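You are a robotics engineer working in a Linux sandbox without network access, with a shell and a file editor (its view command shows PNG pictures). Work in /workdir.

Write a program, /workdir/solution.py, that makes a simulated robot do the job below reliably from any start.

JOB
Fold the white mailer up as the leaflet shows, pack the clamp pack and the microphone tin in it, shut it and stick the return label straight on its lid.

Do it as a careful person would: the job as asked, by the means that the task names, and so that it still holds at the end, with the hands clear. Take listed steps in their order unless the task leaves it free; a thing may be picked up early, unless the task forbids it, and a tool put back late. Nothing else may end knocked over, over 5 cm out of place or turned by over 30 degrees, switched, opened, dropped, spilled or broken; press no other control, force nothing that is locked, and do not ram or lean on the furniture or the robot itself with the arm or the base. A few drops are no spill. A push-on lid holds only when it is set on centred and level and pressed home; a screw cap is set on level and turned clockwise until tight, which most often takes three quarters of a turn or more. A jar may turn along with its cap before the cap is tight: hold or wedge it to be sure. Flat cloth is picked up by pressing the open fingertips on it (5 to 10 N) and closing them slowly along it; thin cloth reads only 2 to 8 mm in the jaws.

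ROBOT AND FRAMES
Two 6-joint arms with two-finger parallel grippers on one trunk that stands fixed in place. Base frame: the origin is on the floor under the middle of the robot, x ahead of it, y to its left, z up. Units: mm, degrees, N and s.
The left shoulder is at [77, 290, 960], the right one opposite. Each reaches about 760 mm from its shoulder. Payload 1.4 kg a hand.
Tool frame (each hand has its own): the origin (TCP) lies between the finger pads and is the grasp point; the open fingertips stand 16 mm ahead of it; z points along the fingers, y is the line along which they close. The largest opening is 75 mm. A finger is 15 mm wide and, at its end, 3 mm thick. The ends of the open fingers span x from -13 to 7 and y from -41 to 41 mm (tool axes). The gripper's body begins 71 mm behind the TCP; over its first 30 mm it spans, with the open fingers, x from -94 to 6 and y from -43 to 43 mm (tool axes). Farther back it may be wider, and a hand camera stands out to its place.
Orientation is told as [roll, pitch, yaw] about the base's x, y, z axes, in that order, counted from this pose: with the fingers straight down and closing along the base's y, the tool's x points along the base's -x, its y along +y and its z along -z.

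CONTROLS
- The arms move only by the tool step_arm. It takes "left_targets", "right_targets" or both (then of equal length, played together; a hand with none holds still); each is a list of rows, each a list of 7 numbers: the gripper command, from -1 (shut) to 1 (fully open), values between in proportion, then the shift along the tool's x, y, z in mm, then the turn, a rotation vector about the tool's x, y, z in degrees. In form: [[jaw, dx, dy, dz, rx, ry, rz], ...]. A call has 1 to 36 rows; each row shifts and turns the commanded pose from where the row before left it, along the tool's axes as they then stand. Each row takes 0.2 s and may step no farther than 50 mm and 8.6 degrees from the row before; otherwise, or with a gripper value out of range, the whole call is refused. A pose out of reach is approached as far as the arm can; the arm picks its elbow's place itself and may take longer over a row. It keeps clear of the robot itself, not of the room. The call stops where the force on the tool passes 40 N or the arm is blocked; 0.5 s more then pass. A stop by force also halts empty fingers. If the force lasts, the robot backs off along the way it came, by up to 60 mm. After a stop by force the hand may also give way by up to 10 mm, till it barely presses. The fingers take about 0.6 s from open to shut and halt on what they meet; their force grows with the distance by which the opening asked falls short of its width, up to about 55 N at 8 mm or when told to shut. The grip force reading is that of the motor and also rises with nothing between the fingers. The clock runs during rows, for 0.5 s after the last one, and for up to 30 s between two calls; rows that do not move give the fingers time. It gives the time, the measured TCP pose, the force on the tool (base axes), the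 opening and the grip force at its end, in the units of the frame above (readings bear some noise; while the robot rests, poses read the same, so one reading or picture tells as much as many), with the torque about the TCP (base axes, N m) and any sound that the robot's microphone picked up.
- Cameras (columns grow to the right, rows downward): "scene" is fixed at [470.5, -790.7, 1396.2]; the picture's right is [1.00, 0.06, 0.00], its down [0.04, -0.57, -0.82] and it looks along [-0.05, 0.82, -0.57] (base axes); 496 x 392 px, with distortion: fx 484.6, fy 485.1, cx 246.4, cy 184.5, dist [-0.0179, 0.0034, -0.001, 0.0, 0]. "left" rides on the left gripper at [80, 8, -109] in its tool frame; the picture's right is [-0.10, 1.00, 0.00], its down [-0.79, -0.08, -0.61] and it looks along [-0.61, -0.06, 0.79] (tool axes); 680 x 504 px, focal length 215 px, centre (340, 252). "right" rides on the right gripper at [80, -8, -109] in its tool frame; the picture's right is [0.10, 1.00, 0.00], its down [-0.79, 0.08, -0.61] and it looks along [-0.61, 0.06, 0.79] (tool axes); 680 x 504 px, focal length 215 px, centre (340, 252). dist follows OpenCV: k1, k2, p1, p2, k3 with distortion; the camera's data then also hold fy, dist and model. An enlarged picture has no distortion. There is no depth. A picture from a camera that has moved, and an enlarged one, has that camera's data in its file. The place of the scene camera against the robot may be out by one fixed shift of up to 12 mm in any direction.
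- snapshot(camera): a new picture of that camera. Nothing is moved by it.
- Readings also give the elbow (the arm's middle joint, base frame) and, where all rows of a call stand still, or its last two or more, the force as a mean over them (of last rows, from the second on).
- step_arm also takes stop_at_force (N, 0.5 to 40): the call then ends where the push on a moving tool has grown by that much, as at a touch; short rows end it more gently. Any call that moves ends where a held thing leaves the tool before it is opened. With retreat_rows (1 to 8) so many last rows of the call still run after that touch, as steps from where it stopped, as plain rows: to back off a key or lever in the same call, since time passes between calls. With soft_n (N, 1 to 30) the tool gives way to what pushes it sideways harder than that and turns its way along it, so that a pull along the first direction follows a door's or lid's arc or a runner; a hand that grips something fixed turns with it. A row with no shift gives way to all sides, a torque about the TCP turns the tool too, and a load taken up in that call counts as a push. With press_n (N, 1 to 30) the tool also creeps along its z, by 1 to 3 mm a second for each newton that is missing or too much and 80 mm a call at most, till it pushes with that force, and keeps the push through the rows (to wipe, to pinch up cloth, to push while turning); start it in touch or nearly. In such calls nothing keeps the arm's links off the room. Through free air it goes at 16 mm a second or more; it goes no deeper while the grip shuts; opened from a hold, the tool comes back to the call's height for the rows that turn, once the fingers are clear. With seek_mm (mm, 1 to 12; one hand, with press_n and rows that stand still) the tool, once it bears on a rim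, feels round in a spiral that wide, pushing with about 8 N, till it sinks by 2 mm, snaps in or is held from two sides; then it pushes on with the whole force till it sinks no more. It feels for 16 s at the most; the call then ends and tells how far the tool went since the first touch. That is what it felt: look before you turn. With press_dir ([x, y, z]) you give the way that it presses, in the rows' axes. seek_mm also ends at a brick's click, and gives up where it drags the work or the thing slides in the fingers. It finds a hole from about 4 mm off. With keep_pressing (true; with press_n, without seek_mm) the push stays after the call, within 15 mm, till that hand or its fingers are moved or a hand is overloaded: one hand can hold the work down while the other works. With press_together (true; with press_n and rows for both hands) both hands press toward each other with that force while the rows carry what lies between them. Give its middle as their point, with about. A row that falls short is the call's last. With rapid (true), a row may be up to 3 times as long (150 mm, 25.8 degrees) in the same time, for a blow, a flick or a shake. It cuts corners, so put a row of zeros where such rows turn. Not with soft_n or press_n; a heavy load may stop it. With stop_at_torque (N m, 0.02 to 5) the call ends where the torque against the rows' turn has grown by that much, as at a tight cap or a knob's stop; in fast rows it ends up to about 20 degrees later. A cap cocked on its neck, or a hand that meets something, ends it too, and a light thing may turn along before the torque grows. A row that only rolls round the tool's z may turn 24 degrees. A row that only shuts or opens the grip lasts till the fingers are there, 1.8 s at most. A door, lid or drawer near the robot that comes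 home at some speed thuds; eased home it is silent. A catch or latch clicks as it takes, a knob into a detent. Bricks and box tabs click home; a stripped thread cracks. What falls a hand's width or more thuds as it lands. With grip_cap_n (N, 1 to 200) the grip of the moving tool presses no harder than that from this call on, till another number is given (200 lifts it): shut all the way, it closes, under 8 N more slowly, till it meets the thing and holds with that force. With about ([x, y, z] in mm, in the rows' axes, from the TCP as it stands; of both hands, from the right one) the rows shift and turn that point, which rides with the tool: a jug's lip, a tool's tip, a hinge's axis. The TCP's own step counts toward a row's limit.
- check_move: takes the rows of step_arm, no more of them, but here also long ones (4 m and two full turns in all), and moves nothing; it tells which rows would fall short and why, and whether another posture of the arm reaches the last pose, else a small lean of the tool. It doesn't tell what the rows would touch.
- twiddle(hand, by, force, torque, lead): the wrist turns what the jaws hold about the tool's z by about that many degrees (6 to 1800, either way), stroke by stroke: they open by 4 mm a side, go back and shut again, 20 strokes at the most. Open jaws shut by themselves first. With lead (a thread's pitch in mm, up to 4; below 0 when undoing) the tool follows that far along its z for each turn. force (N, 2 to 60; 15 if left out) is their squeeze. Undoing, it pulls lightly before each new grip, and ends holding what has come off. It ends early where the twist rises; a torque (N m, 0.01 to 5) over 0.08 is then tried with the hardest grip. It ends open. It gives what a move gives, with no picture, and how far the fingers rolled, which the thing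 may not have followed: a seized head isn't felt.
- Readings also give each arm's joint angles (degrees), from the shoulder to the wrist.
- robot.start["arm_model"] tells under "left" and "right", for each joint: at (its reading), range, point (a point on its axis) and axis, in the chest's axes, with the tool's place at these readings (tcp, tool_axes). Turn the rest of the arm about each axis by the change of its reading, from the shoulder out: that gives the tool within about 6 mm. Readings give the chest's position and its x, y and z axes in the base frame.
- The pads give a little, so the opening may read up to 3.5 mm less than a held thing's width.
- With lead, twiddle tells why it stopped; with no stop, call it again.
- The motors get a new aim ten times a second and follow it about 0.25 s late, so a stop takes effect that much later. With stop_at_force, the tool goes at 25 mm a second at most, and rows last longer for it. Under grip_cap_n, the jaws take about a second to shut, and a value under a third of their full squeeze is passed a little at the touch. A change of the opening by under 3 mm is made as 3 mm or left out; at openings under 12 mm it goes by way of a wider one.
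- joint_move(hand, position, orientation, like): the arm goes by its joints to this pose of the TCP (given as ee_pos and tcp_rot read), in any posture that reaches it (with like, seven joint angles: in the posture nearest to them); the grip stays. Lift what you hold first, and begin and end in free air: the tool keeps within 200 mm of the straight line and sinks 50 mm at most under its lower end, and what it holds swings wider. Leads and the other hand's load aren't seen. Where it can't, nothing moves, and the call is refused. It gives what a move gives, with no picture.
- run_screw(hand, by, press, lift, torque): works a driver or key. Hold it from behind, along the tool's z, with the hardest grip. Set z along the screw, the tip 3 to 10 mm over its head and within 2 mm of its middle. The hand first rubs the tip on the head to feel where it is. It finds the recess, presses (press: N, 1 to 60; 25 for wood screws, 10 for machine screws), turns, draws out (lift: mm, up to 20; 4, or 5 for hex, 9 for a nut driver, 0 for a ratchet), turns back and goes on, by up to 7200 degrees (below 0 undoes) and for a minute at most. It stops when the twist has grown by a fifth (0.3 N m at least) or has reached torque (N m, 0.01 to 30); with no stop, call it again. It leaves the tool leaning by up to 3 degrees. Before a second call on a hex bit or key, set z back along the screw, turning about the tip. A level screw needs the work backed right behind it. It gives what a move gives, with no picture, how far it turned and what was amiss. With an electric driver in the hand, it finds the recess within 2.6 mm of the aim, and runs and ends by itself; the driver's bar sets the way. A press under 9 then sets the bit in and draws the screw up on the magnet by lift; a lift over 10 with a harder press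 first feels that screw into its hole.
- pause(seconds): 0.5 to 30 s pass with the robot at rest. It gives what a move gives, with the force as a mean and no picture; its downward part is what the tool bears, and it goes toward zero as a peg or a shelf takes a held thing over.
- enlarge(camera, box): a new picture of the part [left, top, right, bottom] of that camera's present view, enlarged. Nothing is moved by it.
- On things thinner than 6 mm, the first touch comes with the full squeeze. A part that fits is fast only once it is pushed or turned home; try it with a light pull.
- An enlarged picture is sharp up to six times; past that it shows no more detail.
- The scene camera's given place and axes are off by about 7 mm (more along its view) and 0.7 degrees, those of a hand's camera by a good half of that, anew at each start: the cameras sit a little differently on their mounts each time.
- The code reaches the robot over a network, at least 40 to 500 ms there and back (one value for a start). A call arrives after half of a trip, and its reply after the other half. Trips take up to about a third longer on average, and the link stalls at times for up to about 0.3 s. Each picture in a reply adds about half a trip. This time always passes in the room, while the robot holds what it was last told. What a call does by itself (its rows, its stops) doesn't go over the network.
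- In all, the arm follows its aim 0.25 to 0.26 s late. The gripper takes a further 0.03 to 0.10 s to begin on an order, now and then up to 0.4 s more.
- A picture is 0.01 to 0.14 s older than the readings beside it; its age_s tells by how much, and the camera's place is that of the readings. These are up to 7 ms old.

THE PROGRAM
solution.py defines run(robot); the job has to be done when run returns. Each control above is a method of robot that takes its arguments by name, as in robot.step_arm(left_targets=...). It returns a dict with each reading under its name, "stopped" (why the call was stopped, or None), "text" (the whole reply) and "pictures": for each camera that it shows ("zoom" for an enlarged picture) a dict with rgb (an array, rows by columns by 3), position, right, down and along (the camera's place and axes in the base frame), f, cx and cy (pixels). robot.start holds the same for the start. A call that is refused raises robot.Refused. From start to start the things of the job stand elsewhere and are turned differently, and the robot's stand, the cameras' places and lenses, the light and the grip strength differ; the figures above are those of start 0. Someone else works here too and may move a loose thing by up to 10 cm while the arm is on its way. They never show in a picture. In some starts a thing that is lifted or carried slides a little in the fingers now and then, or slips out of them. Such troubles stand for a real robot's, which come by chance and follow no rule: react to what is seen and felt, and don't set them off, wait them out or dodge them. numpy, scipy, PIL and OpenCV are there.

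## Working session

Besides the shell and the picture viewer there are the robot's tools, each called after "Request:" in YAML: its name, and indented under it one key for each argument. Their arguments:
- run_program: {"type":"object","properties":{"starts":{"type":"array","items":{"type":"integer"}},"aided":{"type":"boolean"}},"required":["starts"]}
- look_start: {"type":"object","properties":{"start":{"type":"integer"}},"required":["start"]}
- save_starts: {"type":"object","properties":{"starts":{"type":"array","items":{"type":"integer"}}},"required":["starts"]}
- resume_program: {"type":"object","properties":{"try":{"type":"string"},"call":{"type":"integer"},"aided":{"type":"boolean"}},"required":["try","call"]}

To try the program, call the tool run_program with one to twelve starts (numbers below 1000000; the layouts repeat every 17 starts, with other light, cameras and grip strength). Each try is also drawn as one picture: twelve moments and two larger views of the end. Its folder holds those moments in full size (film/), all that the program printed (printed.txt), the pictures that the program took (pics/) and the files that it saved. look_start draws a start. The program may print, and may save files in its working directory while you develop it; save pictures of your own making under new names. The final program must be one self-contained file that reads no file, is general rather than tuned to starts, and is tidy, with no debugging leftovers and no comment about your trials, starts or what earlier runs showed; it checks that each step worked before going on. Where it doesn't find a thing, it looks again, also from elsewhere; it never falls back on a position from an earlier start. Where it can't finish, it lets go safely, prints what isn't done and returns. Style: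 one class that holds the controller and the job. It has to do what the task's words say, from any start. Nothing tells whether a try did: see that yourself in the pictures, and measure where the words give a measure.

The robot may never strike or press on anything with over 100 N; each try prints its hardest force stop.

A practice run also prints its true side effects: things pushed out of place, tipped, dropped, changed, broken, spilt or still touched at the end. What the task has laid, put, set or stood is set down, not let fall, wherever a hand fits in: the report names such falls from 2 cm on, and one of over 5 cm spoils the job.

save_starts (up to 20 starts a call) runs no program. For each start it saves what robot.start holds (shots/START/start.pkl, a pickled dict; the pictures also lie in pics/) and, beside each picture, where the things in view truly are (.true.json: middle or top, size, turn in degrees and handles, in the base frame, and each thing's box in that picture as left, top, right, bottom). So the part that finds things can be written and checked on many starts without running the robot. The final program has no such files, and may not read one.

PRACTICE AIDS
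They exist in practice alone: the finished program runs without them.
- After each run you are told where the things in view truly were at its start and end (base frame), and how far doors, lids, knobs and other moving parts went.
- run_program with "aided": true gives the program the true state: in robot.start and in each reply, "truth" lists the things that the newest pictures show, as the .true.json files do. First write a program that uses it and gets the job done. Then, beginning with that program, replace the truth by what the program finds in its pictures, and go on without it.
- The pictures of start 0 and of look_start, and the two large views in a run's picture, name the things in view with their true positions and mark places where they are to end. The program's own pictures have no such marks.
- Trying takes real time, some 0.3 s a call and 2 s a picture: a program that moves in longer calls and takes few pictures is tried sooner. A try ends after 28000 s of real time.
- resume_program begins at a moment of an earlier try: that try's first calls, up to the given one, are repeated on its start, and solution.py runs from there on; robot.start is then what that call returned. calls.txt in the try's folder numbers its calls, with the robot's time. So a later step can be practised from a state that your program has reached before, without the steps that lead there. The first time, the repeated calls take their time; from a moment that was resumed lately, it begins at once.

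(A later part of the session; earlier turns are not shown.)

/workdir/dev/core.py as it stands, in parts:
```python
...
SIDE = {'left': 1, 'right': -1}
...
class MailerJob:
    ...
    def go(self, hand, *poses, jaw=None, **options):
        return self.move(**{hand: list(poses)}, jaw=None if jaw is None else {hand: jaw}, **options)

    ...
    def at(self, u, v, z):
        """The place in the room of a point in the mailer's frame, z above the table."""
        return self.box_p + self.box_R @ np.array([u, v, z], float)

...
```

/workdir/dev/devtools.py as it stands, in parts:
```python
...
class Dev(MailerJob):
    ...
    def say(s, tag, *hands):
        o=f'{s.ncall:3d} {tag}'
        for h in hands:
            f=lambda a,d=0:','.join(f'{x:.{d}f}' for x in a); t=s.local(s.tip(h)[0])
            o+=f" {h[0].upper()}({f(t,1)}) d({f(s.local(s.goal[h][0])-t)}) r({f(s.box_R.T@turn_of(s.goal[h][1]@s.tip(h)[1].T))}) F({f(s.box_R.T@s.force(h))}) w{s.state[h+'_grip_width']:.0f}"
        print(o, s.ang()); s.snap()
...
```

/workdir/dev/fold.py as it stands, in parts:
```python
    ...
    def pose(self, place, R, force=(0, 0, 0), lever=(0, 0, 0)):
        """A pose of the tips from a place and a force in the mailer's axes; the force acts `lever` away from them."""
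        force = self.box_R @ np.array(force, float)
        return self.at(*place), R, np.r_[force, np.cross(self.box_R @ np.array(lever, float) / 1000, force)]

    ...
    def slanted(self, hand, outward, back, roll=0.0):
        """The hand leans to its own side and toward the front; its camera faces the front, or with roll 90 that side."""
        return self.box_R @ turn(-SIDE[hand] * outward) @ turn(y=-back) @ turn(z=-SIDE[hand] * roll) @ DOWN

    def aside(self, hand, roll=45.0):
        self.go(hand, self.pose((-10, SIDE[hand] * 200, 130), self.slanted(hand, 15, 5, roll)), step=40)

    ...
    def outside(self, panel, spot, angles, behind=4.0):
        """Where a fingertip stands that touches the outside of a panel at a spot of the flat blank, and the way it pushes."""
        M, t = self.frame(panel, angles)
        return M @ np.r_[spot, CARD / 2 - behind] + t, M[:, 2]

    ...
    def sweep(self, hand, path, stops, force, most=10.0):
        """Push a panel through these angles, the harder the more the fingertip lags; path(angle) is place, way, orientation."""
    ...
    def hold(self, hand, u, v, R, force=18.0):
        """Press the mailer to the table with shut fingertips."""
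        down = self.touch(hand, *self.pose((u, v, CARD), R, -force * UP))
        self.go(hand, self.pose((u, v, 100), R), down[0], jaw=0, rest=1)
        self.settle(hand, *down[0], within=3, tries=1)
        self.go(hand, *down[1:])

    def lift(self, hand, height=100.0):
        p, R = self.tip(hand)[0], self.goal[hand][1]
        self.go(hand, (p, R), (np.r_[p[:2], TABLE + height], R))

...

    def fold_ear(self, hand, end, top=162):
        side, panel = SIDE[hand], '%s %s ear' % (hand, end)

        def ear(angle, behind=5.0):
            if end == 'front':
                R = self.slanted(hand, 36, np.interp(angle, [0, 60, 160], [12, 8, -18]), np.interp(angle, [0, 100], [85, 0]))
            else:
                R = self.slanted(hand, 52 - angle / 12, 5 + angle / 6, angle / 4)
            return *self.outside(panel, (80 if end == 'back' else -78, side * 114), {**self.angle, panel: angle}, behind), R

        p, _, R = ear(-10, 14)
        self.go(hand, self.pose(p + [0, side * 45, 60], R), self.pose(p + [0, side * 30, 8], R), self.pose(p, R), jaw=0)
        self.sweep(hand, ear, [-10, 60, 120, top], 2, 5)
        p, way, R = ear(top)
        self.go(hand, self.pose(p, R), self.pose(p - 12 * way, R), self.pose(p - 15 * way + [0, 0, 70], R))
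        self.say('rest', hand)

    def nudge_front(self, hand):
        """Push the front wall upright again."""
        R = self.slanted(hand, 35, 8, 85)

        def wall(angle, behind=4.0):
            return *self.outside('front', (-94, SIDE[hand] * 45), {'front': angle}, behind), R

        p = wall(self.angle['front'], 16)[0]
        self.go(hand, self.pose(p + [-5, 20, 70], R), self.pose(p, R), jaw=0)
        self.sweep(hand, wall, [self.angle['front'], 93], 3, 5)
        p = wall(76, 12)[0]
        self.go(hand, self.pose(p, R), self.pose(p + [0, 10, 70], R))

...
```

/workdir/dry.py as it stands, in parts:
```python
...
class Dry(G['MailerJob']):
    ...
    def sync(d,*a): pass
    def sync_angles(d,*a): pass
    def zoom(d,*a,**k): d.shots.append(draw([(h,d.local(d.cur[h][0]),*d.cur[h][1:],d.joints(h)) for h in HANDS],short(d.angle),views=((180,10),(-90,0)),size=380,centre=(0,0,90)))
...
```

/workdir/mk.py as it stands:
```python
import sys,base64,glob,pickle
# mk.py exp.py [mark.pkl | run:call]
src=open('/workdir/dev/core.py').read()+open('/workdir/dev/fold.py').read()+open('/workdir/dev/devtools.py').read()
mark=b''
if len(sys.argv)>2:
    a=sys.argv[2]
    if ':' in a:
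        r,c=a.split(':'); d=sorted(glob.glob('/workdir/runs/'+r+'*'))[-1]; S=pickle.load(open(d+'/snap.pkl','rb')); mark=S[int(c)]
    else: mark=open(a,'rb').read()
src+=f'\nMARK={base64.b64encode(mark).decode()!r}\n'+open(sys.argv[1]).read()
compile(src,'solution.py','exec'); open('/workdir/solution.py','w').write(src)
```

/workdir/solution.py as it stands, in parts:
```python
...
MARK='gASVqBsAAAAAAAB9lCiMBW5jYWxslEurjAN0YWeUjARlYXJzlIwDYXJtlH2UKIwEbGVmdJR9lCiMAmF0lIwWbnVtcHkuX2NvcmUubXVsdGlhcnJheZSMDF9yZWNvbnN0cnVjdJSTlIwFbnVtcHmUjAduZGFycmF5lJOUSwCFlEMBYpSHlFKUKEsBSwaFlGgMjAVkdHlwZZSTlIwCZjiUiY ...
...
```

Request:
resume_program:
  try: "040_start0"
  call: 171
  aided: true

```text
start 0: the program ran to its end; ended at 373 s after 7 calls; force stops 0; side effects: ml box right back ear is still touched; ml box left inner is still touched; ml box left dust is still touched; picture: runs/041_start0/film.png
truly, at the start (base frame, mm): white mailer middle [432.0, -7.0, 741.0], turned -121.0 degrees; clamp pack middle [454.0, 276.0, 752.0], turned -25.0 degrees; white mailer inside top [435.0, -9.0, 743.0], turned -121.0 degrees; microphone tin middle [500.0, 360.0, 752.0], turned -29.0 degrees; return label middle [460.0, -315.0, 815.0], turned -101.0 degrees; white mailer left front ear middle [417.0, 122.0, 741.0], turned to -0.0 degrees (shut 90.0, open 0.0); white mailer front wall middle [364.0, 35.0, 741.0], turned to 0.0 degrees (shut 90.0, open 0.0); white mailer right front ear middle [312.0, -54.0, 741.0], turned to -0.0 degrees (shut 90.0, open 0.0); white mailer right wall top middle [358.0, -130.0, 741.0], turned to -0.0 degrees (shut 90.0, open 0.0); white mailer right inner wall middle [342.0, -156.0, 741.0], turned to -0.0 degrees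 (shut 90.0, open 0.0); white mailer left outer wall middle [490.0, 89.0, 741.0], turned to -0.0 degrees (shut 90.0, open 0.0); white mailer right outer wall middle [374.0, -103.0, 741.0], turned to -0.0 degrees (shut 90.0, open 0.0); white mailer left wall top middle [506.0, 117.0, 741.0], turned to -0.0 degrees (shut 90.0, open 0.0); white mailer left inner wall middle [522.0, 143.0, 741.0], turned to -0.0 degrees (shut 90.0, open 0.0); white mailer right back ear middle [446.0, -135.0, 741.0], turned to 0.0 degrees (shut 90.0, open 0.0); loan tray middle [477.0, 318.0, 744.0], turned -29.0 degrees
truly, at the end (base frame, mm): white mailer middle [429.0, 13.0, 741.0], turned -105.0 degrees; clamp pack middle [454.0, 276.0, 752.0], turned -25.0 degrees; white mailer inside top [433.0, 12.0, 743.0], turned -105.0 degrees; microphone tin middle [500.0, 360.0, 752.0], turned -29.0 degrees; return label middle [460.0, -315.0, 815.0], turned -101.0 degrees; white mailer left inner wall middle [447.0, 79.0, 778.0], turned to 111.3 degrees (shut 90.0, open 0.0); white mailer right back ear middle [437.0, -73.0, 769.0], turned to 87.3 degrees (shut 90.0, open 0.0); white mailer left wall top middle [451.0, 92.0, 801.0], turned to 46.3 degrees (shut 90.0, open 0.0); white mailer left front ear middle [416.0, 100.0, 773.0], turned to 89.3 degrees (shut 90.0, open 0.0); white mailer left outer wall middle [451.0, 94.0, 770.0], turned to 89.3 degrees (shut 90.0, open 0.0); white mailer right outer wall middle [400.0, -95.0, 742.0], turned to 0.8 degrees (shut 90.0, open 0.0); white mailer left back ear middle [479.0, 83.0, 769.0], turned to 89.4 degrees (shut 90.0, open 0.0); white mailer right front ear middle [348.0, -71.0, 768.0], turned to 0.7 degrees (shut 90.0, open 0.0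); white mailer right wall top middle [392.0, -126.0, 742.0], turned to 1.2 degrees (shut 90.0, open 0.0); white mailer front wall middle [374.0, 28.0, 769.0], turned to 77.9 degrees (shut 90.0, open 0.0); white mailer back wall middle [480.0, -1.0, 770.0], turned to 88.9 degrees (shut 90.0, open 0.0)
truly, parts that move: white mailer left front ear turns from 90 (shut) to 0 (open) degrees: -0 at the start, -0 to 91.4 on the way, 89.3 at the end; white mailer front wall turns from 90 (shut) to 0 (open) degrees: 0 at the start, 0 to 78.9 on the way, 77.9 at the end; white mailer right front ear turns from 90 (shut) to 0 (open) degrees: -0 at the start, -0 to 0.8 on the way, 0.7 at the end; white mailer right wall top turns from 90 (shut) to 0 (open) degrees: -0 at the start, -0 to 7.4 on the way, 1.2 at the end; white mailer right inner wall turns from 90 (shut) to 0 (open) degrees: -0 at the start, -0 to 14.8 on the way, 14.8 at the end; white mailer left outer wall turns from 90 (shut) to 0 (open) degrees: -0 at the start, -0 to 90.5 on the way, 89.3 at the end; white mailer right outer wall turns from 90 (shut) to 0 (open) degrees: -0 at the start, -0 to 2.9 on the way, 0.8 at the end; white mailer left wall top turns from 90 (shut) to 0 (open) degrees: -0 at the start, -0 to 57.9 on the way, 46.3 at the end
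172 shut 41N L(-8.1,78.9,33.5) d(-3,-2,-1) r(-0,2,-0) F(-3,3,-0) w8 F=76 B=89 LFe=90 RFe=1 LBe=90 RBe=89 Lo=90 Ro=1 Lt=56 Rt=1 Li=123 |box 1,6,3 y0 t1
173 push 8 L(-9.4,79.6,31.2) d(-2,-2,1) r(-1,1,-0) F(-5,3,5) w8 F=76 B=89 LFe=90 RFe=1 LBe=90 RBe=89 Lo=90 Ro=1 Lt=57 Rt=1 Li=122 |box 1,6,2 y0 t1
174 push 16 L(-11.4,80.4,29.9) d(0,-3,3) r(-1,0,-0) F(-2,2,12) w8 F=77 B=89 LFe=90 RFe=1 LBe=90 RBe=89 Lo=90 Ro=1 Lt=57 Rt=1 Li=122 |box 1,6,2 y0 t1
175 push 24 L(-13.2,81.4,28.1) d(2,-4,4) r(-1,0,-0) F(-2,1,20) w8 F=77 B=89 LFe=90 RFe=1 LBe=90 RBe=89 Lo=90 Ro=1 Lt=58 Rt=1 Li=122 |box 1,6,2 y0 t0
178 open L(-6.5,79.9,32.4) d(-5,-3,0) r(-0,1,-1) F(-2,-0,1) w28 F=78 B=89 LFe=89 RFe=1 LBe=89 RBe=87 Lo=89 Ro=1 Lt=46 Rt=1 Li=111 |box 2,8,1 y-1 t0
```

```bash
cd /workdir
cat runs/032_start0/printed.txt | cut -c1-170; grep -h "F=1[34]" runs/023*/printed.txt | cut -c1-170 | head; cat dev/e15.py | head -30
```

```text
115 sweep 50 4.0N lag 8 R(-96.4,-43.7,23.7) d(6,4,5) r(1,-1,-0) F(-6,-2,-2) w0 F=42 B=47 lid=1 Lt=1 Li=14 |box 1,5,1 y1 t0
116 sweep 90 4.9N lag -2 R(-53.5,-44.3,43.0) d(-2,4,1) r(0,1,1) F(-4,-1,-0) w0 F=91 B=47 lid=1 Lt=1 Rt=1 |box 1,5,1 y1 t0
117 sweep 115 4.7N lag -0 R(-37.4,-44.3,40.0) d(1,4,2) r(1,0,1) F(-6,-2,1) w0 F=113 B=47 lid=1 Lt=1 Rt=1 |box 1,5,1 y1 t0
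118 sweep 135 4.6N lag 0 R(-26.4,-44.6,32.5) d(3,5,2) r(1,-0,1) F(-6,-2,3) w0 F=134 B=47 lid=1 Lt=1 Rt=1 |box 1,5,1 y1 t0
119 150 R(-21.9,-47.5,23.3) d(-1,3,3) r(1,1,0) F(-8,1,20) w0 F=146 B=47 lid=1 LFe=-24 RFe=-24 Lt=1 Rt=1 |box 1,5,1 y1 t0
121 rest R(-68.4,-39.2,97.7) d(-1,0,2) r(0,-0,-0) F(-0,-1,-2) w0 F=79 B=47 lid=1 LFe=-11 RFe=-11 Lt=1 Li=14 |box 1,5,1 y1 t0
124 round R(-61.9,-105.0,22.7) d(9,53,1) r(9,-2,6) F(-8,-20,21) w46 F=94 B=47 lid=1 LFe=-11 RFe=43 Lt=1 Rt=1 Ri=15 |box 1,5,1 y1 t0
   ! 125 stopped in row 4 (right hand): the held thing left the tool; the commanded pose is now the measured one
125 ABORT L(17.6,35.2,6.3) d(4,-0,-3) r(0,-1,-0) F(0,-0,3) w0 R(-55.9,-71.9,18.7) d(0,0,0) r(0,0,0) F(0,1,-1) w9 F=80 B=47 lid=1 LFe=-11 RFe=162 Lt=1 Rt=1 Ri=15 |box 1,5,
ERR stopped in row 4 (right hand): the held thing left the tool; the commanded pose is now the measured one ['experiment:674', 'fold_front_ear:564', 'go:200', 'move:612']
 71 a150 L(-25.7,25.5,27.1) d(5,-1,-5) r(-0,-0,-0) F(-6,-0,8) w0 F=136 LFe=-3 RFe=-3 |box 3,4,1 y1 t0
 73 a165 L(-24.5,25.2,24.4) d(8,-0,-10) r(-0,-1,-0) F(-7,-0,11) w0 F=140 LFe=-10 RFe=-10 |box 3,4,1 y1 t0
 75 a178 L(-15.5,23.4,25.6) d(1,2,-19) r(-0,1,-0) F(-9,0,18) w0 F=146 LFe=-22 RFe=-22 |box 3,4,1 y1 t0
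def experiment(s):
    h='right'; R0=s.facing([0.15,0,-1],A(-1,0,0))
    def truth(): m=s.T()['white mailer']; return np.array(m['centre'][:2]),m['yaw']+90
    s.go(h,s.P((0,-20,60),R0),*s.touch(h,*s.P((0,-20,4),R0,(0,0,-6))),jaw=75); s.say('down',h)
    p=s.at(0,-20,4); R=R0
    for d,a,f in ((A(-30,0,0),0,6),(A(-30,0,0),0,12),(A(0,0,0),15,6),(A(0,0,0),15,12),(A(0,30,0),0,3),(A(0,-30,0),0,6)):
        t0,y0=truth(); q0,R1=s.tip(h); p=p+d; R=turn(z=a)@R
        s.go(h,(s.goal[h][0],s.goal[h][1],A(0,0,-f)),(p,R,A(0,0,-f)+(0.5*f*unit(d) if d.any() else 0)),step=6,swing=3,rest=1)
        t1,y1=truth(); print(s.ncall,'f',f,'cmd',d[:2],a,'tip',(s.tip(h)[0]-q0)[:2],turn_of(s.tip(h)[1]@R1.T)[2].round(),'box',t1-t0,y1-y0,s.force(h))
    s.go(h,(p+[0,0,60],R)); s.refit_blank(s.look(h)); print(s.box_p,turn_of(s.box_R)); s.sync(); print(s.box_p,turn_of(s.box_R))
    # back wall by its ear
    v=-96; R0=s.facing([-sd(3),0.1,-1],A(0,-1,0)); u=74
    s.go(h,s.P((u,v,60),R0),s.P((u,v,12),R0),rest=1); s.settle(h,s.at(u,v,12),R0)
    s.go(h,*s.touch(h,*s.P((u,v,1),R0,(0,0,-24),(-15,0,0)))[1:]); s.say('down',h)
    s.zoom(s.at(u,v,10),70,'down',cam='right')
    s.go(h,jaw=63,rest=3); s.say('pinch',h)
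    lead=A(u-31,v,3); path=[]; T=45
    for t in np.arange(1,7)*T/6:
        o=turn(y=-t)@A(-31+t/15,0,0); path.append(s.P(lead-o,s.rot(R0,v=-t),(0,0,-24),o*0.8))
    s.go(h,*path,swing=8,jaw=0,grip_cap_n=7); s.say('tilt',h)
    s.zoom(s.at(u,v,20),150,'tilt')
    o=turn(y=-T)@A(-37,0,0)
    s.go(h,s.P(lead-o,s.rot(R0,v=-T),(0,0,-10),o*0.8),jaw=74,grip_cap_n=200,rest=2); s.say('open',h)
```

```bash
cd /workdir; cat > dev/e25.py <<'E'
def experiment(s):
    h='right'; R=s.slanted('right', 35, 8, 85); top=s.goal[h]
    W=lambda a: s.outside('front', (-51.4 - 43, -40), {'front': a})
    def release(tag):
        s.go(h,*[s.pose(W(a)[0],R) for a in np.linspace(135,72,6)],step=20,rest=1); s.say(tag,h)
    def again(top,last=146):
        s.go(h,*[s.pose(W(a)[0],R,4.5*W(a)[1]) for a in np.linspace(85,135,5)],*([top] if top else []),step=15,rest=1); s.say('max',h)
    s.state=s.robot.pause(seconds=25); s.say('held',h); release('rest1')
    s.state=s.robot.pause(seconds=20); s.say('later',h)
    again(top); release('rest2')
    again(top); release('rest3')
    again((top[0],top[1],top[2]*1.45)); release('rest4')
E
python3 mk.py dev/e25.py 032:119
```

```text
(no output)
```

Request:
resume_program:
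  try: "032_start0"
  call: 119
  aided: true

```text
start 0: the program ran to its end; ended at 317 s after 9 calls; force stops 0; side effects: ml box is still touched; picture: runs/042_start0/film.png
truly, at the start (base frame, mm): white mailer middle [432.0, -7.0, 741.0], turned -121.0 degrees; clamp pack middle [454.0, 276.0, 752.0], turned -25.0 degrees; white mailer inside top [435.0, -9.0, 743.0], turned -121.0 degrees; microphone tin middle [500.0, 360.0, 752.0], turned -29.0 degrees; return label middle [460.0, -315.0, 815.0], turned -101.0 degrees; white mailer left front ear middle [417.0, 122.0, 741.0], turned to -0.0 degrees (shut 90.0, open 0.0); white mailer front wall middle [364.0, 35.0, 741.0], turned to 0.0 degrees (shut 90.0, open 0.0); white mailer right front ear middle [312.0, -54.0, 741.0], turned to -0.0 degrees (shut 90.0, open 0.0); white mailer right wall top middle [358.0, -130.0, 741.0], turned to -0.0 degrees (shut 90.0, open 0.0); white mailer right inner wall middle [342.0, -156.0, 741.0], turned to -0.0 degrees (shut 90.0, open 0.0); white mailer left outer wall middle [490.0, 89.0, 741.0], turned to -0.0 degrees (shut 90.0, open 0.0); white mailer right outer wall middle [374.0, -103.0, 741.0], turned to -0.0 degrees (shut 90.0, open 0.0); white mailer left wall top middle [506.0, 117.0, 741.0], turned to -0.0 degrees (shut 90.0, open 0.0); white mailer left inner wall middle [522.0, 143.0, 741.0], turned to -0.0 degrees (shut 90.0, open 0.0); white mailer right back ear middle [446.0, -135.0, 741.0], turned to 0.0 degrees (shut 90.0, open 0.0); loan tray middle [477.0, 318.0, 744.0], turned -29.0 degrees
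truly, at the end (base frame, mm): white mailer middle [382.0, 15.0, 741.0], turned -95.0 degrees; clamp pack middle [454.0, 276.0, 752.0], turned -25.0 degrees; white mailer inside top [386.0, 14.0, 743.0], turned -95.0 degrees; microphone tin middle [500.0, 360.0, 752.0], turned -29.0 degrees; return label middle [460.0, -315.0, 815.0], turned -101.0 degrees; white mailer right front ear middle [309.0, -75.0, 770.0], turned to -43.5 degrees (shut 90.0, open 0.0); white mailer front wall middle [333.0, 19.0, 770.0], turned to 96.1 degrees (shut 90.0, open 0.0); white mailer back wall middle [452.0, 8.0, 763.0], turned to 47.2 degrees (shut 90.0, open 0.0); white mailer left outer wall middle [392.0, 126.0, 742.0], turned to 0.0 degrees (shut 90.0, open 0.0); white mailer left back ear middle [461.0, 110.0, 761.0], turned to 0.1 degrees (shut 90.0, open 0.0); white mailer left front ear middle [327.0, 116.0, 770.0], turned to -43.5 degrees (shut 90.0, open 0.0); white mailer left wall top middle [395.0, 158.0, 742.0], turned to 1.0 degrees (shut 90.0, open 0.0); white mailer right outer wall middle [372.0, -97.0, 742.0], turned to 0.0 degrees (shut 90.0, open 0.0); white mailer right wall top middle [369.0, -129.0, 742.0], turned to 1.0 degrees (shut 90.0, open 0.0); white mailer lid middle [505.0, 4.0, 821.0], turned to 0.9 degrees (shut 90.0, open 0.0); white mailer left lid wing middle [513.0, 96.0, 821.0], turned to 0.0 degrees (shut 90.0, open 0.0)
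truly, parts that move: white mailer left front ear turns from 90 (shut) to 0 (open) degrees: -0 at the start, -78.9 to 0.2 on the way, -43.5 at the end; white mailer front wall turns from 90 (shut) to 0 (open) degrees: 0 at the start, 0 to 161.6 on the way, 96.1 at the end; white mailer right front ear turns from 90 (shut) to 0 (open) degrees: -0 at the start, -78.9 to -0 on the way, -43.5 at the end; white mailer right wall top turns from 90 (shut) to 0 (open) degrees: -0 at the start, -0 to 1 on the way, 1 at the end; white mailer right inner wall turns from 90 (shut) to 0 (open) degrees: -0 at the start, -0 to 14.8 on the way, 14.8 at the end; white mailer left outer wall turns from 90 (shut) to 0 (open) degrees: -0 at the start, -0 to -0 on the way, 0 at the end; white mailer right outer wall turns from 90 (shut) to 0 (open) degrees: -0 at the start, -0 to -0 on the way, 0 at the end; white mailer left wall top turns from 90 (shut) to 0 (open) degrees: -0 at the start, -0 to 1 on the way, 1 at the end
120 held R(-17.8,-47.9,16.9) d(-5,3,10) r(1,1,1) F(-5,4,13) w0 F=159 B=47 LFe=-73 RFe=-73 Lt=1 Rt=1 Ri=15 |box 1,5,1 y1 t0
121 rest1 R(-67.5,-40.9,39.0) d(-1,1,2) r(0,-0,-0) F(4,3,-2) w0 F=95 B=47 lid=1 LFe=-41 RFe=-41 Lt=1 Rt=1 |box 1,5,1 y1 t0
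122 later R(-68.5,-41.1,38.8) d(-0,1,2) r(0,-0,-0) F(1,1,-0) w0 F=95 B=47 lid=1 LFe=-41 RFe=-41 Lt=1 Rt=1 |box 1,5,1 y1 t0
123 max R(-7.3,-49.4,20.6) d(-15,5,6) r(2,4,2) F(-4,4,11) w0 F=159 B=47 LFe=-72 RFe=-72 Lt=1 Rt=1 Ri=15 |box 2,5,1 y1 t0
124 rest2 R(-68.8,-40.3,37.7) d(0,0,3) r(1,-0,-0) F(2,1,-0) w0 F=95 B=47 lid=1 LFe=-41 RFe=-41 Lt=1 Rt=1 |box 2,5,1 y1 t0
125 max R(-6.2,-48.5,20.5) d(-16,4,6) r(1,4,1) F(-3,4,11) w0 F=160 B=47 LFe=-75 RFe=-75 Lt=1 Rt=1 Ri=15 |box 2,5,1 y1 t0
126 rest3 R(-69.3,-40.6,38.6) d(1,1,3) r(0,-1,-0) F(1,2,-1) w0 F=96 B=47 lid=1 LFe=-42 RFe=-42 Lt=1 Rt=1 |box 2,5,1 y1 t0
127 max R(-5.9,-50.3,17.1) d(-17,6,9) r(2,4,1) F(-8,4,23) w0 F=162 B=47 LFe=-79 RFe=-79 Lt=1 Rt=1 Ri=15 |box 2,5,1 y1 t0
128 rest4 R(-67.7,-41.5,38.2) d(-1,1,3) r(0,-1,-0) F(3,1,-1) w0 F=96 B=47 lid=1 LFe=-44 RFe=-44 Lt=1 Rt=1 |box 2,5,1 y1 t0
```

```bash
cd /workdir
python3 - <<'E'
s=open('/workdir/dev/fold.py').read()
a=s.index("    def fold_ear("); b=s.index("    def nudge_front")
s=s[:a]+'''    def fold_ear(self, hand, end, top=162):
        side, panel = SIDE[hand], '%s %s ear' % (hand, end)
        start = self.angle.get(panel, 0)

        def ear(angle, behind=5.0):
            if end == 'front':
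                R = self.slanted(hand, *[np.interp(angle, [-40, 0, 60, 110, 160], a) for a in (
                    [12, 25, 36, 36, 32], [18, 14, 8, -5, -18], [95, 85, 35, 0, 0])])
            else:
                R = self.slanted(hand, 52 - angle / 12, 5 + angle / 6, angle / 4)
            return *self.outside(panel, (76 if end == 'back' else -71, side * 116), {**self.angle, panel: angle}, behind), R

        p, _, R = ear(start, 16)
        away = -self.box_R.T @ R[:, 2]
        self.go(hand, self.pose(p + 75 * away, R), self.pose(p, R), jaw=0)
        self.sweep(hand, ear, [start, 10, 60, 120, top], 1.5, 4)
        p, way, R = ear(top)
        self.go(hand, self.pose(p, R), self.pose(p - 12 * way, R), self.pose(p - 15 * way + [0, 0, 70], R))
        self.say('rest', hand)

'''+s[b:]
open('/workdir/dev/fold.py','w').write(s)
E
cat > dev/e26.py <<'E'
def experiment(s):
    s.angle={'back':48,'front':95,'left front ear':-41,'right front ear':-41}; s.sync_angles()
    if not MARK: s.hold('left', 22, 35, s.slanted('left', 33, 0, 90), 26)
    else: s.lift('right',110)
    s.aside('right',80); s.fold_ear('right','front'); s.angle['right front ear']=85; s.aside('right',20); s.sync_angles()
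    s.fold_ear('right','back'); s.angle['right back ear']=85
    s.lift('left'); s.aside('left',80); s.sync(); s.sync_angles()
    s.hold('right', 10, -30, s.slanted('right', 35, 0, 90), 22)
    s.fold_ear('left','front'); s.angle['left front ear']=85; s.aside('left',20); s.sync_angles()
    s.fold_ear('left','back'); s.angle['left back ear']=85; s.sync_angles()
    s.aside('left',70); s.nudge_front('left'); s.say('nudged','left')
    s.zoom(s.at(0,0,30),160,'ears')
E
python3 dry.py dev/e26.py 381 10 -6; python3 mk.py dev/e26.py 042:121
```

```text
1 __init__:14 ljoint=13
2 __init__:14 rjoint=11
9 fold_ear sweep:434 rbody:RBe=11
10 fold_ear sweep:434 rbody:RBe=-1
21 hold:446 rbody:RBe=13
22 hold:448 rbody:RBe=5
26 fold_ear sweep:434 lbody:LBe=11
27 fold_ear sweep:434 lbody:LBe=-1
calls 39
```

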